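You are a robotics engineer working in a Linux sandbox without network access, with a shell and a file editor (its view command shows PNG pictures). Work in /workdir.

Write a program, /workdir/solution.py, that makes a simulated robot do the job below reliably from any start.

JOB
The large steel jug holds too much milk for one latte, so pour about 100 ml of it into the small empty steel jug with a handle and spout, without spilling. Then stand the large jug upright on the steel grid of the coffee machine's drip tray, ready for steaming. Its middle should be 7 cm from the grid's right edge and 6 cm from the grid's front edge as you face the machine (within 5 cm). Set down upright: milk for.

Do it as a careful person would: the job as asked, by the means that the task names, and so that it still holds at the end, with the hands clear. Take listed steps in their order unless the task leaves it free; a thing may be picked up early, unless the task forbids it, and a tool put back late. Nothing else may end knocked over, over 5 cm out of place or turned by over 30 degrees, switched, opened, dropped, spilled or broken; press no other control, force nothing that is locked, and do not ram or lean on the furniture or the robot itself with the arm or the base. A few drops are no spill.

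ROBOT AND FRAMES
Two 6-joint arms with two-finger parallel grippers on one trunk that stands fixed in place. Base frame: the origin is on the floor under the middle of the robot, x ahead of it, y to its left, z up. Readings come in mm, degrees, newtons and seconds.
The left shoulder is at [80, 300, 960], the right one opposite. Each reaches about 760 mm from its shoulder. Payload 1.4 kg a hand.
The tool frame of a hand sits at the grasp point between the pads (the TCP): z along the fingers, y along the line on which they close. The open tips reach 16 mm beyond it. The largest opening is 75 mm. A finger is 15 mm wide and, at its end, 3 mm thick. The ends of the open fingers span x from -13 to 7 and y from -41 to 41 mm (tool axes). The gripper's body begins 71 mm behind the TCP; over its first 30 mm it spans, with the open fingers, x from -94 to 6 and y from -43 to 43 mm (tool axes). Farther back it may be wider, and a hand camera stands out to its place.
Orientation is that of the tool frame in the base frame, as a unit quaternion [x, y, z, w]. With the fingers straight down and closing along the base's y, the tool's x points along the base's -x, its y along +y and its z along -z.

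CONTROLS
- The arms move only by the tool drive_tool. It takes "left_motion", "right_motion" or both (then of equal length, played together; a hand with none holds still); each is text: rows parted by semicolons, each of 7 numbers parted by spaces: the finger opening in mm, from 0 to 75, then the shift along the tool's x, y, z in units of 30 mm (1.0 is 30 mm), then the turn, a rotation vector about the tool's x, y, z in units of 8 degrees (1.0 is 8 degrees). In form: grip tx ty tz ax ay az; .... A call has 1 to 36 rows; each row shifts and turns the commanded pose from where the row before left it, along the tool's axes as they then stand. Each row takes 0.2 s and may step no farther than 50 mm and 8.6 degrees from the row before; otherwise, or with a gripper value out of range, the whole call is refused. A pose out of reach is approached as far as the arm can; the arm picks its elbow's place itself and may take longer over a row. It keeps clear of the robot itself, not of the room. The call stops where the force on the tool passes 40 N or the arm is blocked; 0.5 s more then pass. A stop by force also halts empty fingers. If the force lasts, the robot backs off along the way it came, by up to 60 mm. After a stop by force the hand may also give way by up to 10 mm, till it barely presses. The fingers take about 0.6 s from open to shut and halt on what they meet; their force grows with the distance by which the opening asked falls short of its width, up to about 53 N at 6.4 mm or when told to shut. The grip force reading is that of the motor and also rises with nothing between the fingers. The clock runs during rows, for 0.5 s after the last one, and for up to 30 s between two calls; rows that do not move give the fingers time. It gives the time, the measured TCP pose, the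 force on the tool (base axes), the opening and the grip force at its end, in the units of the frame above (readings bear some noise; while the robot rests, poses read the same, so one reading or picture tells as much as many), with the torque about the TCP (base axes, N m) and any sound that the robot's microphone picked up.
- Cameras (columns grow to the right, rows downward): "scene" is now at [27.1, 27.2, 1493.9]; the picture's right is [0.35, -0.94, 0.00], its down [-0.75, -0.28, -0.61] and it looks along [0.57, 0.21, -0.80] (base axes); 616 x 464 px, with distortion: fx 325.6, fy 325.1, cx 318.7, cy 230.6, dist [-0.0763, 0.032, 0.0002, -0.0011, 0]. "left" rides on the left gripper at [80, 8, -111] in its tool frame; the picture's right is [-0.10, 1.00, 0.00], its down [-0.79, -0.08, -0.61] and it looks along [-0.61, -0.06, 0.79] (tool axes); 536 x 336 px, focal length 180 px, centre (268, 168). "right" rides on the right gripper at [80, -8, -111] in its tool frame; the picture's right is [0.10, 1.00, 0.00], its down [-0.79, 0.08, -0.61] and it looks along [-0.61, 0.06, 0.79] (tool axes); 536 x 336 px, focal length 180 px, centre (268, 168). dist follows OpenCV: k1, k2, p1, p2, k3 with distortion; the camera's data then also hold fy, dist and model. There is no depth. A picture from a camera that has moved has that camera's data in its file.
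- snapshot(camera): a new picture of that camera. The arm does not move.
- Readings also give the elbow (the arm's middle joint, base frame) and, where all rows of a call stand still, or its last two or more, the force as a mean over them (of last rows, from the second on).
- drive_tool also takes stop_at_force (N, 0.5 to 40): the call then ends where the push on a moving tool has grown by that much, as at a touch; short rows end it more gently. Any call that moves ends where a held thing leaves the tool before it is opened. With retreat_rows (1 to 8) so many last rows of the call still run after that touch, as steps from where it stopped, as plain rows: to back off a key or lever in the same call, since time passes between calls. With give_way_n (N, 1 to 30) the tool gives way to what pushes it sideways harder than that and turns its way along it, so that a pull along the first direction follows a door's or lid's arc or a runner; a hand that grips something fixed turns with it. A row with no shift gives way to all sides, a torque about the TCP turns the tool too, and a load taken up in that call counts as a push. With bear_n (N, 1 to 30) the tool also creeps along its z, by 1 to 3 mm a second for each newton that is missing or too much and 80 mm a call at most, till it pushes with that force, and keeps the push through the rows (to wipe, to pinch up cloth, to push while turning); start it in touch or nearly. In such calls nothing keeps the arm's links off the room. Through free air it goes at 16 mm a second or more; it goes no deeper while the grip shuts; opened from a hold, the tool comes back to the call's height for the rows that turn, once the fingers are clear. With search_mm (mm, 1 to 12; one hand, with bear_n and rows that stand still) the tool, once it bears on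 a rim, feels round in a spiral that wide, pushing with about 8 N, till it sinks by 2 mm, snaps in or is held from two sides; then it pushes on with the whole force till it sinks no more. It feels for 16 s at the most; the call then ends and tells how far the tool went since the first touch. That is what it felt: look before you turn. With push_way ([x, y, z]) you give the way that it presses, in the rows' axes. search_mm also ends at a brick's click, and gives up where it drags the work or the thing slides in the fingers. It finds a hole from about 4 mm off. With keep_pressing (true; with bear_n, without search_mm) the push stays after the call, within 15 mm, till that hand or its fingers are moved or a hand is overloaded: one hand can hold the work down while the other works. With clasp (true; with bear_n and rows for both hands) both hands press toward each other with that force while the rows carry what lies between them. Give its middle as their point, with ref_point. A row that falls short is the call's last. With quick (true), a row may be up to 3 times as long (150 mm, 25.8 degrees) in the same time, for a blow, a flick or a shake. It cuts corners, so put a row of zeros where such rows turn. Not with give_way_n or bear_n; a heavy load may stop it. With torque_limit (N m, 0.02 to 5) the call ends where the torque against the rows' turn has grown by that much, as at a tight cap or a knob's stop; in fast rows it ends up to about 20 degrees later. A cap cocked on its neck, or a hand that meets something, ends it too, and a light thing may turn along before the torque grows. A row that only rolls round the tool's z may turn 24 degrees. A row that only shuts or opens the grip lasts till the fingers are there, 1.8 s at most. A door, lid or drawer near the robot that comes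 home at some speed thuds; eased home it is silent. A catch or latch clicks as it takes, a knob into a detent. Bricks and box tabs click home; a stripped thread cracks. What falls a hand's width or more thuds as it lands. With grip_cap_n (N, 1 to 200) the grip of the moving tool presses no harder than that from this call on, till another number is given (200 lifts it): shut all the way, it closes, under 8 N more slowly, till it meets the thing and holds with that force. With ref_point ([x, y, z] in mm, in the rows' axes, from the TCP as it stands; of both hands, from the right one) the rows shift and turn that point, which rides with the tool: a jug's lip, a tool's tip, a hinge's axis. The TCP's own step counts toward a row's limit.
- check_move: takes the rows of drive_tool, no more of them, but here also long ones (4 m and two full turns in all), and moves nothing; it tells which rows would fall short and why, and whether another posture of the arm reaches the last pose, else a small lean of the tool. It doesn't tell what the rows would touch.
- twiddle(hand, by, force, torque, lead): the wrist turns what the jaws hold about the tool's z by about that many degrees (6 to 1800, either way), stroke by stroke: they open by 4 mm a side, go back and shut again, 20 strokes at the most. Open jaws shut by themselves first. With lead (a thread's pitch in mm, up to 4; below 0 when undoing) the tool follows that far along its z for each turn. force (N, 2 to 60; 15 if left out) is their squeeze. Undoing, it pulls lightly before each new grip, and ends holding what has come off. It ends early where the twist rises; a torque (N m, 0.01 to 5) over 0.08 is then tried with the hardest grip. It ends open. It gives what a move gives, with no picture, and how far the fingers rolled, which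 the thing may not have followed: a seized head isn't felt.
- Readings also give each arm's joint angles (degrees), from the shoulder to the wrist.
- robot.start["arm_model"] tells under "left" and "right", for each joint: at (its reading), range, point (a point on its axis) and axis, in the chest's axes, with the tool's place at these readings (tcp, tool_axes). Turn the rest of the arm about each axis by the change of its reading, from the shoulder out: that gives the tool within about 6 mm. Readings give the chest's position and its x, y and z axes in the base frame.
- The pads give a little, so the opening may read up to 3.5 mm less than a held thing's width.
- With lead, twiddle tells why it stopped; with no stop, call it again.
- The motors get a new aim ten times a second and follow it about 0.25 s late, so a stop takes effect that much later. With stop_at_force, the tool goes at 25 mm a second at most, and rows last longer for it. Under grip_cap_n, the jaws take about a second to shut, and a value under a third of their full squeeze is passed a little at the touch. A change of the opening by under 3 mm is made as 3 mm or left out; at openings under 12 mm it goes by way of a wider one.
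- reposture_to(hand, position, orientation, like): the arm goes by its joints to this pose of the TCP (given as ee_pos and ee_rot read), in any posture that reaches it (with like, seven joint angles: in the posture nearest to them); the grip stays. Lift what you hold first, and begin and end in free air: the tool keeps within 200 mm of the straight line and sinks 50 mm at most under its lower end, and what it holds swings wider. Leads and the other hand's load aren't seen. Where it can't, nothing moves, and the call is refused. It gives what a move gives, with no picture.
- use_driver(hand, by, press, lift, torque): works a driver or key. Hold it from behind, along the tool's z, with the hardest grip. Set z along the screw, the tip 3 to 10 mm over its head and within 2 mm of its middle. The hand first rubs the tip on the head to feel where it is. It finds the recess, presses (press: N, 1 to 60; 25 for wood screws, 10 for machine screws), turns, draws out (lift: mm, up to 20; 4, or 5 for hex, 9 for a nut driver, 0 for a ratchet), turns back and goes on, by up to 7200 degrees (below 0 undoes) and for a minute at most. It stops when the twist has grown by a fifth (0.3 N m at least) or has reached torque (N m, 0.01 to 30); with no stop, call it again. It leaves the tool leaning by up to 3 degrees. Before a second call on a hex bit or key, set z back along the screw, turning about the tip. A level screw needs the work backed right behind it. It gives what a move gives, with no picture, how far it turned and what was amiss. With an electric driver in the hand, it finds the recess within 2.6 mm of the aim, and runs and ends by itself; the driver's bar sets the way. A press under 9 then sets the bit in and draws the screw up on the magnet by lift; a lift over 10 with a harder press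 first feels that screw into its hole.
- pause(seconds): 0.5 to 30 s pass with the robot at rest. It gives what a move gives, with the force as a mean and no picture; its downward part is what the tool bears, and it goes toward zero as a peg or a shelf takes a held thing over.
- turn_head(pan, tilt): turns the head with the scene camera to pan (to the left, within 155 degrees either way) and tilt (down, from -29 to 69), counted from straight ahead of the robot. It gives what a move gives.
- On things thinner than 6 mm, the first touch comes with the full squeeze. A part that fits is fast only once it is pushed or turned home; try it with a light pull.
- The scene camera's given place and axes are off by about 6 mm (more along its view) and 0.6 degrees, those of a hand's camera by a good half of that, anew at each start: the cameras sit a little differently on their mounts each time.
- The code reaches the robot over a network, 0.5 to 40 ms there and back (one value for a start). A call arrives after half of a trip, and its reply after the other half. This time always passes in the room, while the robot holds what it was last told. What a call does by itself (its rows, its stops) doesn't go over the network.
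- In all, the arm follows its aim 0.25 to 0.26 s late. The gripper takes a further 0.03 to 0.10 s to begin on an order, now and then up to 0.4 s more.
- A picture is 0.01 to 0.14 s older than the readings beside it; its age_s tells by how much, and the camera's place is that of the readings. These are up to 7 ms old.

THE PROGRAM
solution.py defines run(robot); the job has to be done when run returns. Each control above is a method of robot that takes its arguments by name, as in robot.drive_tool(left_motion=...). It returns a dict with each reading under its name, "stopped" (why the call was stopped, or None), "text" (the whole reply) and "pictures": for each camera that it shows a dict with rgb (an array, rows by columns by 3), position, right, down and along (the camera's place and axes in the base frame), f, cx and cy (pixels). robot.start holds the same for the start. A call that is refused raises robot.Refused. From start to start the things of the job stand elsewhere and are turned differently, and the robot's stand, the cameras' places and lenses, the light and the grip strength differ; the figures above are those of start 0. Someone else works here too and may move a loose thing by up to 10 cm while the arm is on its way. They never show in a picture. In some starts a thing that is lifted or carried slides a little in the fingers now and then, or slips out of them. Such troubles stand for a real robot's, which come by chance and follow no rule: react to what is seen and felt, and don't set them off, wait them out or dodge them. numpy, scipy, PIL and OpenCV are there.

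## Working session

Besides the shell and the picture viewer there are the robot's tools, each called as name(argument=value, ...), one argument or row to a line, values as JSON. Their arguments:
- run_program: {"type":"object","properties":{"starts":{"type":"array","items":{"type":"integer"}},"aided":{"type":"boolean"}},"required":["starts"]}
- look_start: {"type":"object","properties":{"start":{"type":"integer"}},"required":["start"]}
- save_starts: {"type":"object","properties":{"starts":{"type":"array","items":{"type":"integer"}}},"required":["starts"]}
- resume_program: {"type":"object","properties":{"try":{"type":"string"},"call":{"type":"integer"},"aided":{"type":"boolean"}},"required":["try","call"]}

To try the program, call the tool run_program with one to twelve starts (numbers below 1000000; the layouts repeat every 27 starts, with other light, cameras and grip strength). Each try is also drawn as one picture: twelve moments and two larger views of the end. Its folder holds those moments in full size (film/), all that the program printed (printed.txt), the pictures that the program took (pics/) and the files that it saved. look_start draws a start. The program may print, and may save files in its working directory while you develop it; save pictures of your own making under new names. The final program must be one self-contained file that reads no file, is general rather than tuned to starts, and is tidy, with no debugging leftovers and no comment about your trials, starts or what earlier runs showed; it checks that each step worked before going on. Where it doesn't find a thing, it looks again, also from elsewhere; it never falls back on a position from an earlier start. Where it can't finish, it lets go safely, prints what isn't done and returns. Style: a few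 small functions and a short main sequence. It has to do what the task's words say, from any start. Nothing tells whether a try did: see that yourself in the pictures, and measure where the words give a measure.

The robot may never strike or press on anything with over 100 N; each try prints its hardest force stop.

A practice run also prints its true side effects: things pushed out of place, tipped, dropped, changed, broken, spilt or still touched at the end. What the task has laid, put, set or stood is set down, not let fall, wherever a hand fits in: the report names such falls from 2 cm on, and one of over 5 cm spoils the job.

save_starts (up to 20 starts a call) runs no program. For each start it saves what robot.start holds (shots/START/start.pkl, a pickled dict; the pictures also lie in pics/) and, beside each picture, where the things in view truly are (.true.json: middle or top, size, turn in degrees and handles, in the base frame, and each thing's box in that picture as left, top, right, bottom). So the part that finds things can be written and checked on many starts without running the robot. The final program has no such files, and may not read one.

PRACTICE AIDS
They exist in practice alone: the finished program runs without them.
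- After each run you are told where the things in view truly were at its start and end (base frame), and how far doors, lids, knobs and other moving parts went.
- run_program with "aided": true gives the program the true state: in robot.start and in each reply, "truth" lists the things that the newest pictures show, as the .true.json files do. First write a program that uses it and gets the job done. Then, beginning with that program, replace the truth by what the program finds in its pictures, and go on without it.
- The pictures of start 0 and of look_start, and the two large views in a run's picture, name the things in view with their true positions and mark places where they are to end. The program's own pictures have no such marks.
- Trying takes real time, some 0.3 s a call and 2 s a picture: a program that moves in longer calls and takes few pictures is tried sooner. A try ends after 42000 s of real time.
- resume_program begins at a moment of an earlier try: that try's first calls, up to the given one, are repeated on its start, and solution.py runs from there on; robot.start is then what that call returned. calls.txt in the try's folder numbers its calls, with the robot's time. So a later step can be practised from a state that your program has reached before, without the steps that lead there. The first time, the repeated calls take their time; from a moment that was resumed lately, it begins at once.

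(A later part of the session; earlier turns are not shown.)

run_program(
  starts=[130,131,132,133,134,136],
)

```text
start 130: the program ran to its end; ended at 196 s after 103 calls; force stops 0; side effects: none; picture: runs/094_start130/film.png
truly, at the start (base frame, mm): milk jug middle [571.0, 6.0, 955.0], turned 68.0 degrees; small milk jug middle [483.0, 317.0, 945.0], turned 11.0 degrees; brewing spot top [792.0, 122.0, 961.0], turned -90.0 degrees; top coffee cabinet drawer middle [555.0, 100.0, 771.0], slid to 0.0 (shut 0.0, open 475.0)
truly, at the end (base frame, mm): milk jug middle [776.0, 150.0, 1016.0], turned 120.0 degrees; small milk jug middle [483.0, 317.0, 945.0], turned 11.0 degrees
truly, parts that move: top coffee cabinet drawer slides from 0 (shut) to 475 (open) mm: 0 at the start, 0 to 0 on the way, 0 at the end; steam wand turns from 0 (shut) to 45 (open) degrees: -0 at the start, -0 to -0 on the way, -0 at the end; two-cup button slides from 0 (shut) to 2 (open) mm: -0 at the start, -0 to -0 on the way, -0 at the end; one-cup button slides from 0 (shut) to 2 (open) mm: -0 at the start, -0 to -0 on the way, -0 at the end; program button slides from 0 (shut) to 2 (open) mm: -0 at the start, -0 to -0 on the way, -0 at the end; dose dial turns from 0 (shut) to 60 (open) degrees: 60 at the start, 60 to 60 on the way, 60 at the end; grind button slides from 0 (shut) to 2 (open) mm: -0 at the start, -0 to -0 on the way, -0 at the end; power button slides from 0 (shut) to 2 (open) mm: -0 at the start, -0 to -0 on the way, -0 at the end
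Poured so far: 48 ml
Poured so far: 97 ml
Done: about 97 ml are poured, and the large jug stands on the grid.
no peek

start 131: the program ran to its end; ended at 275 s after 131 calls; force stops 0; side effects: none; picture: runs/094_start131/film.png
truly, at the start (base frame, mm): milk jug middle [436.0, -8.0, 955.0], turned -78.0 degrees; small milk jug middle [375.0, 272.0, 945.0], turned -88.0 degrees; brewing spot top [792.0, 122.0, 961.0], turned -90.0 degrees; top coffee cabinet drawer middle [555.0, 100.0, 771.0], slid to 0.0 (shut 0.0, open 475.0)
truly, at the end (base frame, mm): milk jug middle [777.0, 145.0, 1016.0], turned 112.0 degrees; small milk jug middle [375.0, 272.0, 945.0], turned -88.0 degrees; grind button middle [746.0, 224.0, 1168.0], slid to -0.0 (shut 0.0, open 2.0); dose dial middle [743.0, 181.0, 1176.0], turned to 60.0 degrees (shut 0.0, open 60.0); power button middle [752.0, 224.0, 1192.0], slid to -0.0 (shut 0.0, open 2.0); program button middle [749.0, 136.0, 1180.0], slid to -0.0 (shut 0.0, open 2.0); drip tray middle [774.0, 181.0, 935.0], turned -90.0 degrees; tumbler middle [735.0, 410.0, 946.0], turned -90.0 degrees; one-cup button middle [749.0, 105.0, 1180.0], slid to -0.0 (shut 0.0, open 2.0); top coffee cabinet drawer middle [555.0, 100.0, 771.0], slid to 0.0 (shut 0.0, open 475.0); two-cup button middle [749.0, 74.0, 1180.0], slid to -0.0 (shut 0.0, open 2.0); dosing cup middle [807.0, 251.0, 1001.0], turned -90.0 degrees; drip grid middle [790.0, 181.0, 959.0], turned -90.0 degrees; steam wand middle [757.0, 53.0, 1097.0], turned to -0.0 degrees (shut 0.0, open 45.0)
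truly, parts that move: top coffee cabinet drawer slides from 0 (shut) to 475 (open) mm: 0 at the start, 0 to 0 on the way, 0 at the end; steam wand turns from 0 (shut) to 45 (open) degrees: -0 at the start, -0 to -0 on the way, -0 at the end; two-cup button slides from 0 (shut) to 2 (open) mm: -0 at the start, -0 to -0 on the way, -0 at the end; one-cup button slides from 0 (shut) to 2 (open) mm: -0 at the start, -0 to -0 on the way, -0 at the end; program button slides from 0 (shut) to 2 (open) mm: -0 at the start, -0 to -0 on the way, -0 at the end; dose dial turns from 0 (shut) to 60 (open) degrees: 60 at the start, 60 to 60 on the way, 60 at the end; steam dial turns from 0 (shut) to 60 (open) degrees: 0 at the start, 0 to 0 on the way, 0 at the end; grind button slides from 0 (shut) to 2 (open) mm: -0 at the start, -0 to -0 on the way, -0 at the end
Poured so far: 47 ml
Poured so far: 94 ml
Done: about 94 ml are poured, and the large jug stands on the grid.
PEEK 0.31 89 0.162

start 132: the program ran to its end; ended at 330 s after 158 calls; force stops 0; side effects: none; picture: runs/094_start132/film.png
truly, at the start (base frame, mm): milk jug middle [432.0, 52.0, 955.0], turned -165.0 degrees; small milk jug middle [584.0, 309.0, 945.0], turned -170.0 degrees; brewing spot top [792.0, 172.0, 961.0], turned -90.0 degrees; top coffee cabinet drawer middle [555.0, 150.0, 771.0], slid to 0.0 (shut 0.0, open 475.0)
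truly, at the end (base frame, mm): milk jug middle [781.0, 189.0, 1016.0], turned 125.0 degrees; small milk jug middle [584.0, 309.0, 945.0], turned -170.0 degrees
truly, parts that move: top coffee cabinet drawer slides from 0 (shut) to 475 (open) mm: 0 at the start, 0 to 0 on the way, 0 at the end; steam wand turns from 0 (shut) to 45 (open) degrees: -0 at the start, -0 to -0 on the way, -0 at the end; two-cup button slides from 0 (shut) to 2 (open) mm: -0 at the start, -0 to -0 on the way, -0 at the end; one-cup button slides from 0 (shut) to 2 (open) mm: -0 at the start, -0 to -0 on the way, -0 at the end; program button slides from 0 (shut) to 2 (open) mm: -0 at the start, -0 to -0 on the way, -0 at the end; dose dial turns from 0 (shut) to 60 (open) degrees: 60 at the start, 60 to 60 on the way, 60 at the end; grind button slides from 0 (shut) to 2 (open) mm: -0 at the start, -0 to -0 on the way, -0 at the end; power button slides from 0 (shut) to 2 (open) mm: -0 at the start, -0 to -0 on the way, -0 at the end
Poured so far: 64 ml
Poured so far: 106 ml
Done: about 106 ml are poured, and the large jug stands on the grid.
no peek

start 133: the program ran to its end; ended at 323 s after 158 calls; force stops 0; side effects: spilled 6 ml or g; something was spilt; picture: runs/094_start133/film.png
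truly, at the start (base frame, mm): milk jug middle [437.0, -71.0, 955.0], turned 161.0 degrees; small milk jug middle [526.0, 366.0, 945.0], turned 22.0 degrees; brewing spot top [792.0, 122.0, 961.0], turned -90.0 degrees; top coffee cabinet drawer middle [555.0, 100.0, 771.0], slid to 0.0 (shut 0.0, open 475.0)
truly, at the end (base frame, mm): milk jug middle [776.0, 148.0, 1016.0], turned 116.0 degrees; small milk jug middle [526.0, 366.0, 945.0], turned 22.0 degrees
truly, parts that move: top coffee cabinet drawer slides from 0 (shut) to 475 (open) mm: 0 at the start, 0 to 0 on the way, 0 at the end; steam wand turns from 0 (shut) to 45 (open) degrees: -0 at the start, -0 to -0 on the way, -0 at the end; two-cup button slides from 0 (shut) to 2 (open) mm: -0 at the start, -0 to -0 on the way, -0 at the end; one-cup button slides from 0 (shut) to 2 (open) mm: -0 at the start, -0 to -0 on the way, -0 at the end; second coffee cabinet drawer slides from 0 (shut) to 475 (open) mm: 0 at the start, 0 to 0 on the way, 0 at the end; program button slides from 0 (shut) to 2 (open) mm: -0 at the start, -0 to -0 on the way, -0 at the end; dose dial turns from 0 (shut) to 60 (open) degrees: 60 at the start, 60 to 60 on the way, 60 at the end; grind button slides from 0 (shut) to 2 (open) mm: -0 at the start, -0 to -0 on the way, -0 at the end
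Poured so far: 55 ml
Poured so far: 94 ml
Done: about 94 ml are poured, and the large jug stands on the grid.
no peek

start 134: the program ran to its end; ended at 363 s after 172 calls; force stops 0; side effects: none; picture: runs/094_start134/film.png
truly, at the start (base frame, mm): milk jug middle [514.0, -95.0, 955.0], turned -172.0 degrees; small milk jug middle [551.0, 217.0, 945.0], turned 125.0 degrees; brewing spot top [792.0, 122.0, 961.0], turned -90.0 degrees; top coffee cabinet drawer middle [555.0, 100.0, 771.0], slid to 0.0 (shut 0.0, open 475.0)
truly, at the end (base frame, mm): milk jug middle [776.0, 139.0, 1016.0], turned 110.0 degrees; small milk jug middle [559.0, 216.0, 945.0], turned 125.0 degrees
truly, parts that move: top coffee cabinet drawer slides from 0 (shut) to 475 (open) mm: 0 at the start, 0 to 0 on the way, 0 at the end; steam wand turns from 0 (shut) to 45 (open) degrees: -0 at the start, -0 to -0 on the way, -0 at the end; two-cup button slides from 0 (shut) to 2 (open) mm: -0 at the start, -0 to -0 on the way, -0 at the end; one-cup button slides from 0 (shut) to 2 (open) mm: -0 at the start, -0 to -0 on the way, -0 at the end; program button slides from 0 (shut) to 2 (open) mm: -0 at the start, -0 to -0 on the way, -0 at the end; steam dial turns from 0 (shut) to 60 (open) degrees: 0 at the start, 0 to 0 on the way, 0 at the end; dose dial turns from 0 (shut) to 60 (open) degrees: 60 at the start, 60 to 60 on the way, 60 at the end; grind button slides from 0 (shut) to 2 (open) mm: -0 at the start, -0 to -0 on the way, -0 at the end
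Looking again: something holds the left arm back
Poured so far: 38 ml
Poured so far: 94 ml
Done: about 94 ml are poured, and the large jug stands on the grid.
no peek

start 136: the program ran to its end; ended at 328 s after 163 calls; force stops 0; side effects: none; picture: runs/094_start136/film.png
truly, at the start (base frame, mm): milk jug middle [395.0, -182.0, 955.0], turned 144.0 degrees; small milk jug middle [552.0, -58.0, 945.0], turned 18.0 degrees; brewing spot top [792.0, -178.0, 961.0], turned -90.0 degrees; kitchen scale tare button middle [634.0, 515.0, 919.0], slid to -0.0 (shut 0.0, open 2.0); portafilter middle [691.0, 350.0, 930.0], turned -90.0 degrees
truly, at the end (base frame, mm): milk jug middle [769.0, -161.0, 1016.0], turned 125.0 degrees; small milk jug middle [552.0, -58.0, 945.0], turned 18.0 degrees; brewing spot top [792.0, -178.0, 961.0], turned -90.0 degrees
truly, parts that move: kitchen scale tare button slides from 0 (shut) to 2 (open) mm: -0 at the start, -0 to -0 on the way, -0 at the end; top coffee cabinet drawer slides from 0 (shut) to 475 (open) mm: 0 at the start, 0 to 0 on the way, 0 at the end; steam wand turns from 0 (shut) to 45 (open) degrees: -0 at the start, -0 to -0 on the way, -0 at the end; two-cup button slides from 0 (shut) to 2 (open) mm: -0 at the start, -0 to -0 on the way, -0 at the end; one-cup button slides from 0 (shut) to 2 (open) mm: -0 at the start, -0 to -0 on the way, -0 at the end; program button slides from 0 (shut) to 2 (open) mm: -0 at the start, -0 to -0 on the way, -0 at the end; dose dial turns from 0 (shut) to 60 (open) degrees: 60 at the start, 60 to 60 on the way, 60 at the end; grind button slides from 0 (shut) to 2 (open) mm: -0 at the start, -0 to -0 on the way, -0 at the end
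Poured so far: 56 ml
Poured so far: 89 ml
Done: about 89 ml are poured, and the large jug stands on the grid.
no peek
```

```bash
cd /workdir/dev; cat lg.py sq2.py sla.py; python3 lg.py 094_start133; python3 lg.py 094_start134; python3 sla.py ../runs/094*
```

```text
from t import *
import sys
def events(run):
    L=pickle.load(open(run+'/log.pkl','rb')); fs=sorted(f for f in glob.glob(run+'/pics/*.png') if not os.path.basename(f).startswith('000')); k=-1; last=None; inside=0; tr=None
    for e in L:
        c=e['call']
        if c=='snapshot': k+=1; tr=e['r'].get('truth')
        elif 'r' in e and 'left_ee_pos' in e['r']: last=e['r']
        if c=='>find_jugs': inside=1
        if c=='<find_jugs': inside=0
        if inside: continue
        yield e,(fs[k] if k>=0 else None),last,tr
def tj(tr,name='milk jug'):
    t=[t for t in tr or [] if t['name']==name]
    return f"true {t[0]['centre']} {t[0]['yaw']} {t[0]['tilt']}" if t else ''
def cen(J): return f"{apply(J,[[10.5,0,55]])[0].round()} {yaw_of(J):.0f} {np.degrees(np.arccos(min(1,J[2,2]/np.linalg.norm(J[:3,2])))):.1f}"
if __name__=='__main__':
  for run in sys.argv[1:]:
    print('==',run); G={}
    for e,f,m,tr in events('../runs/'+run):
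        c=e['call']; n=f and os.path.basename(f)[:5]
        if c=='<fit' and e['shape']!='machine_outline': print(n,e['shape'][:4],f"m {e['match']:.2f} d",(mid(e['pose'])-mid(e['guess'])).round(),rv(inverse(e['guess'])@e['pose']).round(),cen(e['pose']),tj(tr) if e['shape'][0]=='b' else '')
        if c=='<find_jugs': print(n,'survey',[f'{cen(J)} m {s:.2f}' for J,s in e['out']],tj(tr))
        if c=='<calibrate': print('   bias',e['hand'],e['bias'],cen(e['jug']),tj(tr))
        if c=='<milk_volume': print(n,'MILK %.0f %.3f'%e['out'])
        if c=='<plan_grasp': print('plan %.1f'%e['risk'],e['grasp'],e['station'] is not None and cen(e['station']))
        if c=='<tip': print('tip',np.round(e['args'],1),'reached %.1f'%e['reached'])
        if c in('>set_down','>stand_on_grid','>stand_aside'): print(c)
        if c=='drive_tool':
            r=e['r']; h=[k for k in e['kw'] if 'motion' in k][0][:-7]
            if r['stopped'] or any('reach' in k or 'sound' in k for k in r): print('STOP',r['clock'],r['stopped'],[(k,r[k]) for k in r if 'reach' in k or 'sound' in k],r[h+'_ee_pos'],r[h+'_joint angles'])
            rows=e['kw'][h+'_motion'].split(';')
            g=float(rows[0].split()[0])
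            if g!=G.get(h,42): G[h]=g; print('shut' if g==0 else 'open',r['clock'],r[h+'_opening'],tj(r.get('truth')))
from t import *
import sys
L=pickle.load(open('../runs/'+sys.argv[1]+'/log.pkl','rb')); n=0; a,b=int(sys.argv[2]),int(sys.argv[3])
for e in L:
    if 'r' not in e:
        if a<=n<=b and e['call'] in('>tip','>pick_up','>set_down'): print(e['call'])
        continue
    n+=1
    if not a<=n<=b: continue
    r=e['r']; t=[(list(map(int,t['centre'])),int(t['yaw']),t['tilt']) for t in r.get('truth',[]) if 'milk jug' in t['name']]
    if e['call']=='drive_tool':
        h=[k for k in e['kw'] if 'motion' in k][0][:-7]; rows=e['kw'][h+'_motion'].split(';'); T=rd(r,h); q=r[h+'_joint angles']
        print(n,r['clock'],h[0],len(rows),np.round(r[h+'_ee_pos']),np.round(q[:2]+q[3:]),'F',np.round(r[h+'_contact_force']),r['stopped'] or '',[(k,r[k]) for k in r if 'reach' in k or 'sound' in k] or '',*t)
    else: print(n,e['call'],e['kw'])
from t import *
import sys
for run in sys.argv[1:]:
    L=pickle.load(open(run+'/log.pkl','rb')); o=run[8:]+':'; op=[]
    for e in L:
        c=e['call']
        if c in('<find','<pick_up'): o+=(' |P' if c=='<pick_up' else ' ')+'%.0f'%np.degrees(np.arcsin(e['tool'][0,2]))
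        if c=='<milk_volume': o+='g(%.0f)'%e['out'][0]
        if c=='<tip': o+='t'
        if c=='>stand_on_grid': o+=' S'
        if c=='drive_tool':
            h=[k for k in e['kw'] if 'motion' in k][0][:-7]; g=float(e['kw'][h+'_motion'].split(';')[-1].split()[0]); w=e['r'][h+'_opening']
            if g==0 and (w>7 or w<1): o+=f' [o{w}@{e["r"]["clock"]}]'
    print(o)
== 094_start133
006_s survey ['[522. 345. 945.] 20 0.0 m 0.39', '[435. -86. 955.] 160 0.0 m 0.40'] 
plan 10.7 25 [ 485. -320.  955.] 60 0.0
010_r jug_ m 0.46 d [ 1. 12. 14.] [ 2. -1. -3.] [435. -73. 969.] 157 1.9 
010_r jug_ m 0.47 d [ 0. -1.  1.] [ 3. -2. -1.] [434. -74. 970.] 155 0.9 
010_r jug_ m 0.47 d [ -1. -12.   4.] [ 4. -0. -8.] [435. -72. 968.] 158 2.5 
010_r jug_ m 0.47 d [-1.  8. -3.] [ 3.  0. -1.] [434. -74. 971.] 155 0.5 
010_r jug_ m 0.47 d [  6. -20.   4.] [ 3. -1. -6.] [435. -72. 969.] 157 2.3 
010_r jug_ m 0.47 d [-4. 17. -8.] [ 2. -0. -2.] [434. -75. 971.] 155 0.5 
010_r jug_ m 0.47 d [-6. -1.  7.] [ 3.  2. -0.] [435. -73. 969.] 157 2.2 
010_r jug_ m 0.47 d [-2. -8. -5.] [ 4. -2. -9.] [435. -73. 969.] 157 2.1 
010_r jug_ m 0.47 d [7. 8. 1.] [ 3. -3. -0.] [434. -74. 970.] 155 0.9 
010_r jug_ m 0.47 d [ 7. -8.  2.] [ 3. -3. -4.] [435. -73. 969.] 157 2.1 
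010_r jug_ m 0.47 d [-9.  4. -3.] [ 4. -0. -4.] [435. -73. 969.] 157 2.1 
010_r jug_ m 0.47 d [ -9.  23. -12.] [ 3. -5.  1.] [434. -75. 971.] 155 0.5 
010_r jug_ m 0.46 d [ 7. 14. -3.] [ 2. -2. -5.] [434. -76. 972.] 155 0.8 
   bias right [ 0.   0.2  0.3  2.4 -0.  -2.2] [432. -76. 961.] 155 1.4 
014_r jug_ m 0.41 d [-2. -2. -1.] [-0.  0. -1.] [432. -78. 972.] 154 1.0 
014_r jug_ m 0.41 d [-1. -0.  1.] [-1. -0. -1.] [432. -77. 972.] 154 1.1 
014_r jug_ m 0.37 d [1. 2. 0.] [-1.  0. -1.] [435. -67. 972.] 161 0.8 
014_r jug_ m 0.38 d [ 1. -2.  2.] [-1. -1.  2.] [433. -59. 971.] 158 0.7 
014_r jug_ m 0.38 d [-2.  4. -0.] [ 0.  2. -1.] [433. -83. 972.] 156 2.7 
014_r jug_ m 0.37 d [ 7. -4.  1.] [-1.  1. -0.] [432. -69. 972.] 154 1.7 
014_r jug_ m 0.35 d [ 9. -0.  1.] [-1.  0. -0.] [432. -55. 971.] 156 0.6 
014_r jug_ m 0.41 d [ 9. -2.  0.] [-0.  1.  0.] [432. -77. 971.] 154 1.5 
014_r jug_ m 0.40 d [-9.  1.  0.] [ 0.  1. -0.] [433. -78. 972.] 157 2.5 
014_r jug_ m 0.36 d [-1. -4.  7.] [-0.  0.  1.] [433. -75. 970.] 157 2.2 
014_r jug_ m 0.24 d [ 1. -0.  0.] [-0.  0. -0.] [458. -95. 971.] 150 3.0 
014_r jug_ m 0.34 d [-5.  4.  0.] [-1. -1.  0.] [434. -93. 972.] 155 1.7 
014_r jug_ m 0.30 d [ 6. -1.  1.] [-0.  1. -1.] [420. -61. 972.] 155 2.4 
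   bias right [ 0.   0.3  0.3  2.6 -0.  -2.6] [431. -79. 959.] 154 1.3 
shut 37.5 2.9 
>set_down
open 53.6 11.8 
open 59.4 42.0 
open 60.9 42.0 
shut 62.6 0.0 
open 63.5 42.0 
044_s survey ['[522. 345. 945.] 20 0.0 m 0.39', '[ 502. -329.  955.] 67 0.0 m 0.43'] 
plan 8.1 1 [ 430. -296.  955.] 24 0.0
048_l jug_ m 0.44 d [ 8. 20. -3.] [ 2. -3.  2.] [ 509. -307.  953.] 69 3.9 
048_l jug_ m 0.49 d [ 2. -1.  1.] [ 2. -0.  1.] [ 516. -305.  948.] 69 5.5 
048_l jug_ m 0.49 d [-8. -0.  2.] [ 3.  0. -1.] [ 517. -305.  948.] 68 5.4 
048_l jug_ m 0.49 d [10.  2. -5.] [ 4.  0. -4.] [ 516. -305.  949.] 69 5.4 
048_l jug_ m 0.49 d [-16.   2.   5.] [ 4.  1. -8.] [ 518. -305.  946.] 70 5.2 
048_l jug_ m 0.49 d [ 15.  -2. -12.] [5. 1. 3.] [ 515. -305.  949.] 68 5.0 
048_l jug_ m 0.49 d [-3.  9.  2.] [ 1. -0. -7.] [ 516. -305.  948.] 69 5.6 
048_l jug_ m 0.49 d [17.  7. -6.] [ 2. -1.  0.] [ 515. -305.  950.] 69 5.0 
048_l jug_ m 0.45 d [-22.  -4.   3.] [ 3.  2. -4.] [ 524. -304.  945.] 71 4.5 
048_l jug_ m 0.34 d [ 3. -2. -0.] [ 5. -3. -2.] [ 531. -304.  961.] 75 4.2 
048_l jug_ m 0.48 d [ 22.   7. -13.] [ 2. -2. -3.] [ 514. -305.  950.] 67 4.8 
048_l jug_ m 0.34 d [-4. -4.  2.] [ 7. -2. -3.] [ 512. -308.  964.] 71 8.3 
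048_l jug_ m 0.33 d [-2.  3.  4.] [ 5. -4. -2.] [ 536. -304.  960.] 76 3.6 
   bias left [ 0.   0.2  0.1 -2.2  0.   2. ] [ 516. -313.  959.] 68 1.9 
052_l jug_ m 0.34 d [ 0. -1. -4.] [-0.  0. -1.] [ 516. -311.  943.] 67 4.5 
052_l jug_ m 0.33 d [ 1. -0.  0.] [-0.  1.  0.] [ 515. -312.  943.] 70 6.2 
052_l jug_ m 0.33 d [1. 0. 0.] [ 0. -2. -0.] [ 526. -311.  943.] 72 5.8 
052_l jug_ m 0.32 d [4. 1. 1.] [-0.  1.  0.] [ 509. -312.  943.] 68 6.0 
052_l jug_ m 0.32 d [ 0. -3.  1.] [-0. -1.  0.] [ 535. -310.  943.] 71 4.9 
052_l jug_ m 0.34 d [ 2. -7. -1.] [-1.  1. -1.] [ 515. -310.  943.] 66 3.3 
052_l jug_ m 0.28 d [ 4.  2. -6.] [-2. -0. -1.] [ 506. -312.  945.] 68 3.4 
052_l jug_ m 0.33 d [-1. -8. -1.] [-0.  0.  3.] [ 525. -310.  944.] 67 4.3 
052_l jug_ m 0.26 d [2. 2. 1.] [-1. -1.  1.] [ 496. -312.  942.] 65 6.7 
052_l jug_ m 0.32 d [-0. -0. -6.] [-2. -2. -0.] [ 520. -311.  945.] 69 2.5 
052_l jug_ m 0.23 d [1. 1. 0.] [-1. -0. -0.] [ 509. -312.  961.] 68 2.7 
052_l jug_ m 0.26 d [-2. -3.  4.] [1. 1. 2.] [ 520. -309.  940.] 66 7.0 
052_l jug_ m 0.22 d [-1.  1. -0.] [-0. -0. -1.] [ 520. -312.  962.] 72 3.2 
   bias left [ 0.   0.2  0.1 -2.4  0.1  1.6] [ 516. -313.  955.] 66 0.5 
shut 103.8 2.9 
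>set_down
open 117.9 11.8 
open 123.7 41.6 
open 125.4 41.6 
shut 127.1 0.0 
open 128.9 41.9 
080_s survey ['[522. 345. 945.] 20 0.0 m 0.39', '[ 432. -292.  955.] 32 0.0 m 0.41'] 
plan 4.9 0 False
084_l jug_ m 0.42 d [18. 15.  3.] [2. 0. 1.] [ 449. -271.  946.] 32 4.5 
084_l jug_ m 0.42 d [-0. -3.  1.] [ 1. -1.  3.] [ 449. -271.  946.] 32 4.5 
084_l jug_ m 0.42 d [-5.  5.  3.] [ 1.  1. -2.] [ 450. -271.  945.] 33 4.9 
084_l jug_ m 0.35 d [ 4. -1.  2.] [ 4. -1.  2.] [ 456. -274.  970.] 34 3.7 
084_l jug_ m 0.40 d [-11.   8.   4.] [ 2.  2. -2.] [ 453. -272.  944.] 33 4.8 
084_l jug_ m 0.36 d [1. 2. 2.] [ 7.  2. -3.] [ 460. -275.  965.] 33 7.3 
084_l jug_ m 0.34 d [ 2. -2. -2.] [ 2. -2. -3.] [ 481. -281.  962.] 38 4.4 
084_l jug_ m 0.36 d [-8. -2.  1.] [ 9.  2. -1.] [ 461. -275.  964.] 34 7.3 
084_l jug_ m 0.42 d [ 9. -3. -7.] [ 4.  0. -1.] [ 448. -270.  947.] 32 4.4 
084_l jug_ m 0.34 d [ 7.  5. -4.] [ 1.  1. -1.] [ 477. -279.  962.] 36 5.6 
084_l jug_ m 0.34 d [ 3. 13.  1.] [ 2. -3.  4.] [ 479. -280.  962.] 37 3.6 
084_l jug_ m 0.42 d [ 4.  7. -1.] [ 3.  3. -5.] [ 449. -271.  946.] 32 4.5 
084_l jug_ m 0.39 d [-15.   5.   4.] [ 1.  3. -0.] [ 461. -274.  942.] 34 2.8 
   bias left [ 0.   0.4  0.2 -3.3  0.1  1.2] [ 451. -277.  958.] 33 1.5 
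087_l jug_ m 0.36 d [-3.  0. -2.] [-1. -1. -0.] [ 447. -274.  944.] 32 4.1 
087_l jug_ m 0.35 d [-1. -0.  1.] [-1. -0. -0.] [ 447. -275.  943.] 33 4.5 
087_l jug_ m 0.33 d [1. 1. 0.] [-0. -1. -3.] [ 457. -280.  944.] 35 4.0 
087_l jug_ m 0.34 d [6. 0. 2.] [-1. -1. -1.] [ 443. -273.  944.] 33 2.9 
087_l jug_ m 0.32 d [-0. -4.  0.] [ 0. -2. -0.] [ 466. -284.  944.] 36 5.0 
087_l jug_ m 0.30 d [-4.  1.  6.] [ 1. -0. -0.] [ 449. -277.  941.] 35 7.3 
087_l jug_ m 0.22 d [-1.  2.  2.] [-1. -1. -0.] [ 454. -263.  942.] 30 4.1 
087_l jug_ m 0.27 d [ 3. -0.  2.] [-2. -1. -0.] [ 431. -267.  943.] 30 4.3 
087_l jug_ m 0.25 d [ 3. -1. -3.] [ 1.  0. -1.] [ 438. -270.  948.] 30 4.6 
087_l jug_ m 0.23 d [-3.  1.  2.] [-1.  1.  1.] [ 459. -279.  932.] 33 5.3 
087_l jug_ m 0.28 d [-2. -9.  1.] [-1. -0.  0.] [ 462. -280.  943.] 32 4.0 
087_l jug_ m 0.36 d [ 0. -9. -2.] [-2. -1. -1.] [ 446. -274.  944.] 31 2.5 
087_l jug_ m 0.22 d [1. 1. 0.] [-0. -2. -1.] [ 477. -273.  944.] 33 3.4 
   bias left [ 0.   0.5  0.2 -3.5  0.   1.5] [ 448. -277.  957.] 32 0.9 
open 171.0 2.9 
shut 172.5 2.9 
112_s bare m 0.50 d [ 3.  6. -5.] [-0.  0.  1.] [ 275.   16. 1147.] 13 1.2 
112_s MILK 220 0.093
112_s bare m 0.51 d [ 0. -0. -4.] [ 0. -0. -2.] [ 275.   16. 1148.] 11 1.2 
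112_s MILK 215 0.102
112_s bare m 0.51 d [-0.  0. -4.] [0. 0. 1.] [ 275.   16. 1148.] 12 1.2 
112_s MILK 221 0.116
117_s smal m 0.37 d [2. 0. 0.] [0. 0. 0.] [524. 345. 945.] 21 0.0 
117_s bare m 0.42 d [ 5. -6. -0.] [-0. -0. -2.] [ 510.  401. 1071.] 93 0.9 
120_s smal m 0.36 d [2. 2. 0.] [ 0.  0. -0.] [524. 346. 945.] 20 0.0 
120_s bare m 0.46 d [ 0.  0. -1.] [ 0.  0. -2.] [ 504.  431. 1051.] 94 44.1 
tip [ 44.2  59.1 165. ] reached 59.2
137_s bare m 0.48 d [-9. -0. -1.] [0. 0. 1.] [ 263.    8. 1148.] 1 1.5 
137_s MILK 151 0.153
137_s bare m 0.47 d [-1.  0. -2.] [-0. -0.  2.] [ 262.    8. 1147.] 2 1.5 
137_s MILK 166 0.168
137_s bare m 0.49 d [ 1.  1. -2.] [0. 0. 1.] [ 263.   10. 1147.] 3 1.5 
137_s MILK 165 0.133
142_s smal m 0.33 d [3. 1. 0.] [0. 0. 2.] [525. 346. 945.] 23 0.0 
142_s bare m 0.44 d [ 5. -5.  1.] [-0.  0. -2.] [ 511.  403. 1075.] 94 0.4 
144_s smal m 0.35 d [4. 1. 0.] [0. 0. 3.] [525. 346. 945.] 23 0.0 
144_s bare m 0.48 d [-0.  2. -0.] [-0.  0. -0.] [ 504.  426. 1051.] 94 48.8 
tip [ 49.1  63.8 120. ] reached 64.0
161_s bare m 0.50 d [-6.  0. -3.] [0. 0. 1.] [ 265.   12. 1147.] 13 1.5 
161_s MILK 110 0.142
161_s bare m 0.50 d [-1.  1. -3.] [-0. -0. -0.] [ 265.   13. 1147.] 13 1.5 
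161_s MILK 126 0.111
161_s bare m 0.51 d [ 0. -0. -3.] [ 0.  0. -1.] [ 265.   13. 1147.] 12 1.5 
161_s MILK 130 0.111
>stand_on_grid
166_s bare m 0.39 d [ 1. -3.  1.] [-0.  0. -2.] [ 632.  112. 1090.] 93 0.5 
>set_down
open 303.3 12.0 
open 309.1 42.2 
open 310.8 42.2 
shut 312.5 0.0 
open 313.4 41.9 
184_s jug_ m 0.35 d [-7. 12.  0.] [0. 0. 8.] [ 771.  126. 1016.] 111 0.0 
== 094_start134
006_s survey ['[558. 213. 945.] 122 0.0 m 0.42', '[ 515. -103.  955.] -171 0.0 m 0.41'] 
plan 13.1 14 [483.  68. 955.] -72 0.0
009_l jug_ m 0.47 d [-18.  14.   6.] [-1.  0. -2.] [497. -89. 961.] -173 0.9 
009_l jug_ m 0.48 d [3. 5. 5.] [-0. -1. -1.] [497. -88. 963.] -172 0.2 
009_l jug_ m 0.48 d [10. 13.  9.] [-0.  1.  1.] [497. -88. 961.] -172 0.7 
009_l jug_ m 0.48 d [-5. -0.  1.] [-1.  4. -1.] [497. -87. 963.] -172 0.1 
009_l jug_ m 0.41 d [10. 11.  8.] [1. 0. 2.] [488. -99. 957.] -173 1.3 
009_l jug_ m 0.48 d [-1. 15.  8.] [ 1.  0. -5.] [497. -88. 962.] -172 0.4 
009_l jug_ m 0.42 d [-1. 13.  6.] [ 2.  2. -1.] [489. -98. 957.] -173 1.5 
009_l jug_ m 0.36 d [ 2. 10.  7.] [ 4. -1.  1.] [ 478. -109.  951.] -174 3.4 
009_l jug_ m 0.47 d [ 4. 12. 17.] [ 1. -0.  3.] [497. -89. 961.] -172 1.0 
009_l jug_ m 0.48 d [-6.  7. 10.] [ 1.  6. -2.] [497. -88. 962.] -172 0.3 
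009_l jug_ m 0.36 d [ 7. 10.  8.] [ 4.  2. -0.] [ 475. -113.  949.] -175 3.8 
009_l jug_ m 0.42 d [-1. 21.  9.] [1. 4. 2.] [488. -99. 956.] -175 1.5 
009_l jug_ m 0.42 d [ 6. 11. 18.] [3. 1. 2.] [489. -98. 957.] -173 1.2 
   bias left [ 0.   0.2  0.1  0.9 -0.  -0.7] [497. -87. 958.] -172 0.7 
013_l jug_ m 0.41 d [2. 5. 1.] [2. 0. 1.] [499. -83. 964.] -171 1.6 
013_l jug_ m 0.41 d [1. 2. 2.] [ 1. -1.  1.] [499. -83. 964.] -171 1.3 
013_l jug_ m 0.38 d [-0.  0.  1.] [ 1. -2. -0.] [494. -96. 965.] -174 1.4 
013_l jug_ m 0.41 d [-4. -5. -2.] [ 1. -2.  0.] [501. -82. 964.] -172 1.7 
013_l jug_ m 0.31 d [1. 3. 4.] [-0.  1.  2.] [497. -88. 958.] -174 1.9 
013_l jug_ m 0.31 d [4. 3. 2.] [ 0. -0.  2.] [ 491. -100.  963.] -177 2.1 
013_l jug_ m 0.35 d [-6.  5.  2.] [1. 1. 3.] [502. -85. 964.] -162 1.3 
013_l jug_ m 0.31 d [-5.  0.  1.] [ 1. -2.  1.] [507. -71. 964.] -170 1.6 
013_l jug_ m 0.32 d [ 6.  1. -0.] [ 1.  3. -0.] [495. -87. 960.] -170 5.3 
013_l jug_ m 0.27 d [ 5. -0. -1.] [-0.  1.  3.] [492. -97. 951.] -176 2.7 
013_l jug_ m 0.41 d [ 6. -6.  2.] [ 2. -1.  1.] [499. -82. 964.] -171 1.4 
013_l jug_ m 0.27 d [ 0. -2. -0.] [ 0.  1. -1.] [500. -82. 952.] -170 2.9 
013_l jug_ m 0.34 d [-11.   1.   0.] [ 1. -3.  0.] [504. -81. 964.] -175 1.6 
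   bias left [ 0.   0.2  0.1  1.5  0.2 -1.2] [499. -82. 957.] -171 0.7 
shut 38.6 2.8 
>set_down
open 56.6 11.8 
open 62.4 41.9 
open 64.1 41.9 
shut 65.8 0.0 
open 66.9 42.2 
043_s survey ['[558. 213. 945.] 121 0.0 m 0.42', '[470.  86. 955.] -72 0.0 m 0.42'] 
plan 9.9 38 [430.  38. 955.] 12 0.0
047_r jug_ m 0.43 d [-3. 12. 14.] [-1.  3.  0.] [467.  99. 969.] -72 2.9 
047_r jug_ m 0.43 d [ 0.  3. -0.] [-2. -1. -1.] [465. 100. 970.] -71 2.7 
047_r jug_ m 0.43 d [-9.  2.  0.] [-3. -1.  2.] [466.  99. 970.] -72 2.7 
047_r jug_ m 0.43 d [ 7. -3. -4.] [-2. -1. -5.] [465. 100. 971.] -71 2.6 
047_r jug_ m 0.40 d [-4.  5.  2.] [-1. -1. -1.] [477.  96. 967.] -73 2.6 
047_r jug_ m 0.36 d [ 6. -3. -3.] [-6.  5. -1.] [454. 102. 980.] -67 13.6 
047_r jug_ m 0.43 d [-2. -7. -1.] [-2. -1. -4.] [465. 100. 970.] -71 2.7 
047_r jug_ m 0.40 d [-12.   5.   7.] [1. 2. 2.] [478.  95. 966.] -74 2.3 
047_r jug_ m 0.43 d [  1.   6. -10.] [-5. -3. -3.] [465. 100. 971.] -71 2.6 
047_r jug_ m 0.40 d [-6. -4.  6.] [1. 3. 3.] [478.  95. 967.] -73 2.3 
047_r jug_ m 0.42 d [ 14. -10.  -7.] [-4. -2. -6.] [464. 100. 971.] -71 3.0 
047_r jug_ m 0.43 d [-6. 13.  1.] [-3.  0. -6.] [465. 100. 970.] -72 2.7 
047_r jug_ m 0.43 d [-7. -2.  9.] [-2.  7. -2.] [466.  99. 969.] -72 2.7 
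   bias right [ 0.   0.2  0.2  1.2  0.  -1.5] [463.  94. 959.] -71 1.8 
051_r jug_ m 0.39 d [-1. -0. -1.] [-0. -1. -0.] [463.  96. 970.] -72 2.1 
051_r jug_ m 0.39 d [ 1. -1. -0.] [ 1.  0. -1.] [462.  97. 971.] -71 1.8 
051_r jug_ m 0.36 d [2. 1. 0.] [ 0. -0. -1.] [479.  92. 972.] -74 3.8 
051_r jug_ m 0.38 d [-5.  2.  4.] [-0. -1. -1.] [464.  96. 969.] -72 3.0 
051_r jug_ m 0.39 d [ 7. -2. -4.] [ 2. -2. -2.] [460.  97. 972.] -71 3.6 
051_r jug_ m 0.39 d [-2.  9.  0.] [ 1. -2. -3.] [463.  96. 971.] -71 2.8 
051_r jug_ m 0.35 d [ 6. -2. -3.] [ 1. -1.  2.] [475.  93. 973.] -76 3.5 
051_r jug_ m 0.31 d [ 2. -2. -0.] [1. 1. 2.] [449. 101. 968.] -71 2.7 
051_r jug_ m 0.26 d [-1. -3.  1.] [ 1. -0.  1.] [455.  99. 987.] -73 4.9 
051_r jug_ m 0.32 d [ 4. -6.  0.] [-0.  1.  2.] [463. 101. 971.] -62 0.9 
051_r jug_ m 0.28 d [-2.  1.  0.] [-1.  1.  1.] [476.  93. 961.] -74 4.8 
051_r jug_ m 0.38 d [-4. -7.  2.] [1. 1. 0.] [463.  97. 970.] -73 1.7 
051_r jug_ m 0.24 d [ 0. -2.  0.] [ 1. -1. -1.] [478.  77. 974.] -73 1.8 
   bias right [ 0.   0.3  0.2  1.3  0.  -1.4] [462.  93. 958.] -71 0.5 
shut 107.7 2.8 
>set_down
open 125.5 11.8 
open 131.3 42.2 
open 133.0 42.2 
shut 135.1 0.0 
open 136.2 42.2 
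079_s survey ['[557. 213. 945.] 123 0.0 m 0.42', '[429.  47. 955.] 9 0.0 m 0.43'] 
plan 6.2 0 False
083_l jug_ m 0.40 d [-6.  6.  5.] [0. 0. 1.] [423.  52. 966.] 10 0.4 
083_l jug_ m 0.42 d [-7.  9.  3.] [ 0.  1. -2.] [417.  58. 970.] 9 0.2 
083_l jug_ m 0.40 d [-8.  8.  4.] [-1. -0. -0.] [424.  51. 966.] 11 1.2 
083_l jug_ m 0.43 d [-2.  1.  0.] [ 1.  0. -2.] [416.  60. 971.] 8 0.4 
083_l jug_ m 0.38 d [-8. 10.  6.] [-1.  1. -4.] [430.  45. 962.] 11 2.0 
083_l jug_ m 0.40 d [-0. 15.  2.] [1. 1. 4.] [423.  52. 966.] 10 0.5 
083_l jug_ m 0.36 d [0. 2. 2.] [-2.  0.  1.] [446.  32. 954.] 12 4.2 
083_l jug_ m 0.42 d [3. 9. 3.] [ 1. -1.  6.] [416.  60. 971.] 8 0.4 
083_l jug_ m 0.38 d [ 2. 16.  5.] [-1. -1.  1.] [430.  45. 962.] 11 2.0 
083_l jug_ m 0.42 d [ 3. -3.  0.] [2. 2. 0.] [413.  62. 972.] 8 0.1 
083_l jug_ m 0.32 d [-2.  0.  0.] [ 5.  1. -3.] [442.  33. 961.] 13 8.7 
083_l jug_ m 0.38 d [-13.   3.   4.] [-1.  3.  3.] [429.  46. 964.] 10 2.3 
083_l jug_ m 0.34 d [-4.  4. -1.] [ 6. -1.  1.] [433.  42. 965.] 13 7.7 
   bias left [ 0.   0.4  0.3  2.3  0.2 -3.4] [417.  62. 959.] 8 1.0 
095_s survey ['[564. 210. 945.] 122 0.0 m 0.42', '[429.  47. 955.] 9 0.0 m 0.44'] 
plan 7.3 0 False
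099_l jug_ m 0.42 d [-6.  9. -1.] [ 1. -1.  1.] [421.  54. 966.] 10 0.5 
099_l jug_ m 0.42 d [-1.  4.  0.] [ 1.  1. -1.] [420.  56. 967.] 9 0.3 
099_l jug_ m 0.42 d [-6.  7.  1.] [-0.  3. -2.] [422.  53. 965.] 10 0.6 
099_l jug_ m 0.40 d [-4.  8.  6.] [-2.  1. -2.] [429.  47. 963.] 12 2.8 
099_l jug_ m 0.37 d [-2.  4.  4.] [-3. -1. -2.] [445.  33. 954.] 12 5.2 
099_l jug_ m 0.42 d [-1.  1. -0.] [ 1. -2.  7.] [414.  61. 971.] 7 0.4 
099_l jug_ m 0.39 d [-11.   8.   7.] [-1.  1.  1.] [432.  45. 961.] 11 2.7 
099_l jug_ m 0.42 d [-0. 17.  5.] [0. 1. 2.] [422.  53. 965.] 10 0.6 
099_l jug_ m 0.35 d [1. 9. 5.] [-4. -0. -3.] [432.  36. 963.] 2 5.6 
099_l jug_ m 0.42 d [-10.   1.   4.] [ 1. -1.  6.] [420.  57. 968.] 8 0.4 
099_l jug_ m 0.37 d [ 2. -1. -0.] [9. 2. 4.] [442.  36. 961.] 12 11.5 
099_l jug_ m 0.40 d [ 5. 13.  4.] [ 1. -0.  2.] [418.  57. 969.] 9 0.3 
099_l jug_ m 0.40 d [-14.   1.   5.] [-2.  2.  3.] [429.  47. 963.] 11 2.6 
   bias left [ 0.   0.4  0.3  2.1  0.2 -2.4] [422.  55. 955.] 11 0.6 
102_l jug_ m 0.32 d [-4.  4.  9.] [ 2.  1. -0.] [419.  58. 973.] 10 1.2 
102_l jug_ m 0.36 d [1. 1. 2.] [ 1. -0. -2.] [411.  68. 971.] 8 0.7 
102_l jug_ m 0.31 d [-0.  0.  0.] [ 0.  1. -1.] [419.  56. 974.] 11 1.9 
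102_l jug_ m 0.29 d [-1.  3. -0.] [ 1.  1. -1.] [424.  51. 975.] 14 3.0 
102_l jug_ m 0.30 d [-1.  3.  2.] [-1.  0. -3.] [416.  62. 967.] 8 3.6 
102_l jug_ m 0.30 d [-3.  1.  1.] [2. 1. 1.] [432.  44. 977.] 11 2.8 
102_l jug_ m 0.21 d [0. 3. 2.] [-0.  1. -4.] [421.  57. 959.] 10 1.1 
102_l jug_ m 0.25 d [ 3. -0.  2.] [-1.  1. -2.] [426.  50. 969.] 12 3.3 
102_l jug_ m 0.26 d [-0. -1.  5.] [ 0. -0. -2.] [432.  44. 971.] 12 0.7 
102_l jug_ m 0.29 d [-6. -2.  0.] [1. 1. 3.] [425.  52. 976.] 8 1.7 
102_l jug_ m 0.25 d [6. 3. 0.] [ 0.  0. -4.] [405.  66. 971.] -1 2.8 
102_l jug_ m 0.19 d [-0.  1. -0.] [0. 1. 1.] [426.  48. 951.] 12 1.1 
102_l jug_ m 0.27 d [-8.  2.  2.] [-1. -1.  1.] [419.  61. 966.] 7 3.4 
   bias left [ 0.   0.6  0.4  2.4  0.2 -2.9] [410.  68. 960.] 8 0.8 
open 211.1 2.8 
shut 212.6 2.8 
127_s bare m 0.51 d [-10.  10.  -2.] [-0.  0. -1.] [ 265.   23. 1147.] 10 0.8 
127_s MILK 252 0.143
127_s bare m 0.51 d [-0.  1. -3.] [-0.  0.  1.] [ 265.   24. 1146.] 12 0.8 
127_s MILK 258 0.114
127_s bare m 0.51 d [-1.  1. -3.] [-0.  0. -0.] [ 264.   24. 1145.] 11 0.8 
127_s MILK 259 0.103
132_s smal m 0.40 d [-1. -4.  0.] [0. 0. 5.] [562. 206. 945.] 127 0.0 
132_s bare m 0.36 d [ 5. -1.  0.] [ 0. -0. -4.] [ 581.  268. 1072.] 80 0.3 
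134_s smal m 0.42 d [-1. -1.  0.] [ 0.  0. -1.] [562. 209. 945.] 120 0.0 
134_s bare m 0.38 d [7. 6. 0.] [ 0.  0. -3.] [ 585.  292. 1056.] 79 40.6 
tip [ 40.8  55.7 203.3] reached 55.7
152_s bare m 0.49 d [-22.  -9.   0.] [ 0. -0.  2.] [ 254.   -0. 1149.] 2 1.0 
152_s MILK 222 0.151
152_s bare m 0.49 d [ 2.  1. -1.] [0. 0. 3.] [ 256.    2. 1147.] 5 1.0 
152_s MILK 219 0.127
152_s bare m 0.49 d [-1.  1. -1.] [ 0.  0. -1.] [ 255.    2. 1147.] 4 1.0 
152_s MILK 220 0.112
157_s smal m 0.36 d [-1. -3.  0.] [0. 0. 1.] [562. 207. 945.] 123 0.0 
157_s bare m 0.37 d [11.  2. -0.] [-0. -0. -3.] [ 602.  267. 1073.] 69 0.1 
159_s smal m 0.41 d [ 0. -4.  0.] [0. 0. 1.] [564. 206. 945.] 123 0.0 
159_s bare m 0.41 d [-1. -0. -1.] [ 0. -0. -2.] [ 595.  284. 1054.] 69 43.9 
tip [ 44.2  61.2 158.3] reached 61.4
177_s bare m 0.49 d [-14.  -5.  -1.] [-0.  0.  4.] [ 262.    5. 1148.] 4 0.8 
177_s MILK 164 0.110
177_s bare m 0.50 d [-2. -0. -1.] [ 0. -0.  1.] [ 260.    4. 1149.] 4 0.8 
177_s MILK 169 0.132
177_s bare m 0.49 d [ 1.  2. -1.] [ 0.  0. -1.] [ 261.    6. 1149.] 3 0.8 
177_s MILK 164 0.099
>stand_on_grid
182_s bare m 0.39 d [ 7. -3.  1.] [ 0.  0. -3.] [ 641.  129. 1089.] 90 0.4 
>set_down
open 342.8 11.8 
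open 348.6 41.9 
open 350.1 41.9 
shut 352.0 0.0 
open 353.1 41.9 
201_s jug_ m 0.35 d [ 5. -2.  0.] [0. 0. 4.] [ 787.  132. 1016.] 105 0.0 
094_start130: |P13 13g(281) 13g(278) 13g(284) 14 16t 14g(231) 14g(236) 14g(234) 13 14t 15g(189) 15g(184) 15g(184) S 17 [o0.0@184.1]
094_start131: |P24 [o0.0@64.5] |P13 15g(236) 12g(246) 13g(240) 14 14t 14g(193) 14g(195) 15g(192) 14 14t 14g(146) 13g(147) 14g(135) S 20 [o0.0@254.5]g(161)
094_start132: |P2 [o0.0@65.1] |P13 [o0.0@133.8] [o25.6@177.6] |P13 12g(274) 12g(277) 14g(277) 12 18t 16g(207) 11g(214) 12g(212) 12 15t 15g(170) 16g(169) 18g(173) S 20 [o0.0@319.4]
094_start133: |P2 [o0.0@62.6] |P2 [o0.0@127.1] |P13 12g(220) 13g(215) 13g(221) 15 17t 16g(151) 14g(166) 13g(165) 15 15t 14g(110) 14g(126) 15g(130) S 17 [o0.0@312.5]
094_start134: |P13 [o0.0@65.8] |P13 [o0.0@135.1] |P13 14g(252) 13g(258) 14g(259) 17 21t 19g(222) 15g(219) 16g(220) 19 21t 17g(164) 17g(169) 18g(164) S 20 [o0.0@352.0]
094_start136: [o7.3@34.2] [o7.1@36.8] |P-36 [o28.1@91.6] |P13 13g(264) 14g(266) 13g(267) 16 22t 14g(202) 11g(210) 16g(214) 19 21t 17g(166) 16g(178) 15g(177) [o0.0@230.8] [o15.0@274.5] |P13 S 10 [o0.0@316.3]
```

View /workdir/runs/094_start133/film.png

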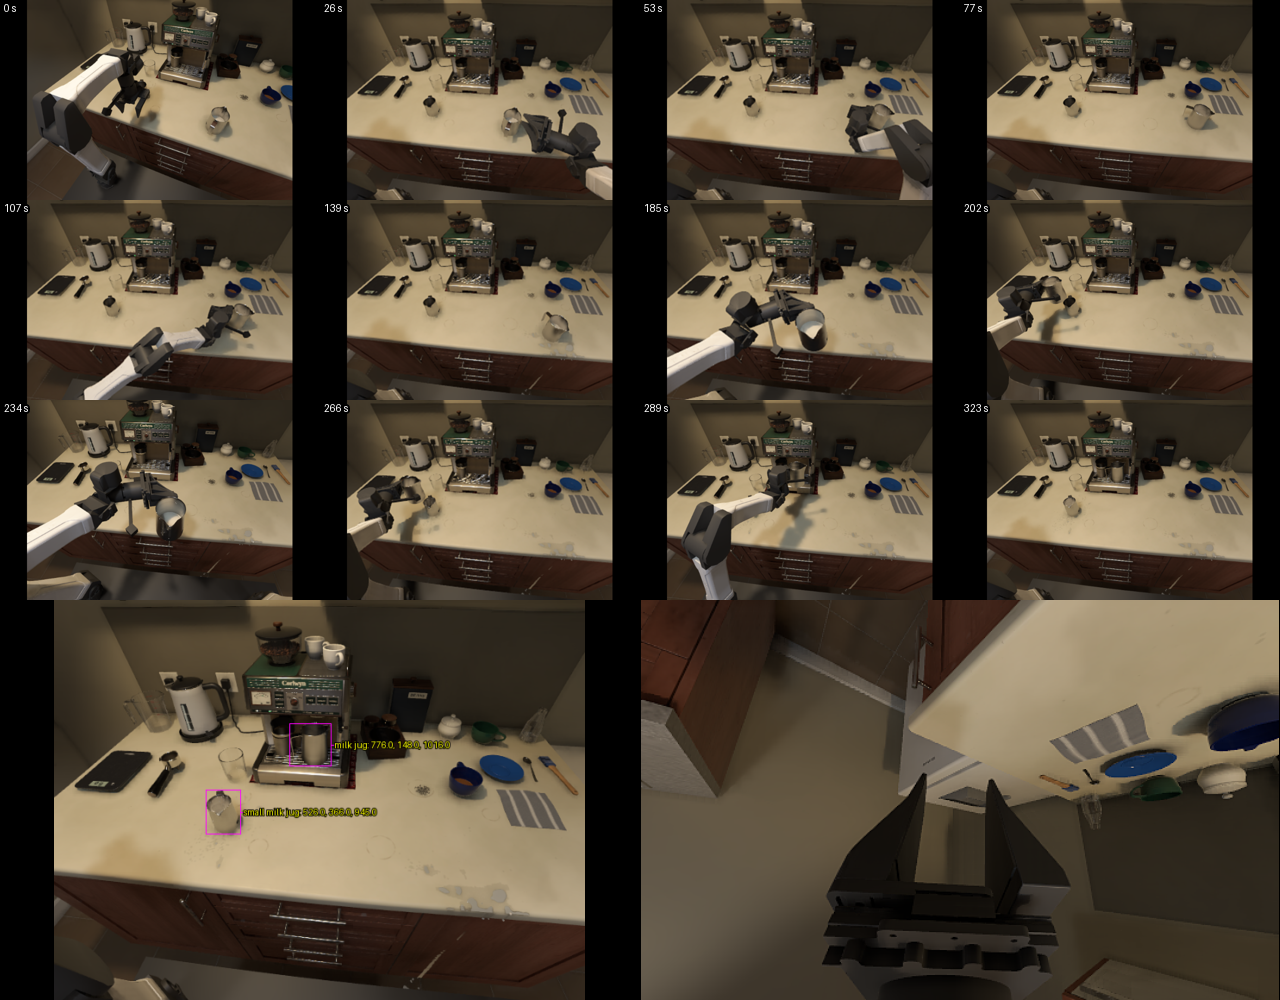

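```bash
cd /workdir/runs/094_start133; ls pics film; python3 - <<'E'
from PIL import Image
import glob
fs=[f for f in sorted(glob.glob('pics/*scene*.png'))]
print(fs)
sel=[f for f in fs if f[5:8] in('080','117','120','142','144','166','184')]+[[f for f in fs if f[5:8]=='137'][-1]]
sel.sort()
W=Image.new('RGB',(4*400,2*480))
for i,f in enumerate(sel[:8]):
    W.paste(Image.open(f).crop((130,160,250,304)).resize((400,480),Image.LANCZOS),((i%4)*400,(i//4)*480))
W.save('/tmp/a.png'); print(sel)
E
```

```text
film:
00_0s.png
01_26s.png
02_53s.png
03_77s.png
04_107s.png
05_139s.png
06_185s.png
07_202s.png
08_234s.png
09_266s.png
10_289s.png
11_323s.png

pics:
000_left.json
000_left.png
000_right.json
000_right.png
000_scene.json
000_scene.png
006_scene.json
006_scene.png
010_right.json
010_right.png
014_right.json
014_right.png
044_scene.json
044_scene.png
048_left.json
048_left.png
052_left.json
052_left.png
080_scene.json
080_scene.png
084_left.json
084_left.png
087_left.json
087_left.png
106_scene.json
106_scene.png
109_scene.json
109_scene.png
112_scene.json
112_scene.png
117_scene.json
117_scene.png
120_scene.json
120_scene.png
131_scene.json
131_scene.png
134_scene.json
134_scene.png
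137_scene.json
137_scene.png
142_scene.json
142_scene.png
144_scene.json
144_scene.png
155_scene.json
155_scene.png
158_scene.json
158_scene.png
161_scene.json
161_scene.png
166_scene.json
166_scene.png
184_scene.json
184_scene.png
['pics/000_scene.png', 'pics/006_scene.png', 'pics/044_scene.png', 'pics/080_scene.png', 'pics/106_scene.png', 'pics/109_scene.png', 'pics/112_scene.png', 'pics/117_scene.png', 'pics/120_scene.png', 'pics/131_scene.png', 'pics/134_scene.png', 'pics/137_scene.png', 'pics/142_scene.png', 'pics/144_scene.png', 'pics/155_scene.png', 'pics/158_scene.png', 'pics/161_scene.png', 'pics/166_scene.png', 'pics/184_scene.png']
['pics/080_scene.png', 'pics/117_scene.png', 'pics/120_scene.png', 'pics/137_scene.png', 'pics/142_scene.png', 'pics/144_scene.png', 'pics/166_scene.png', 'pics/184_scene.png']
```

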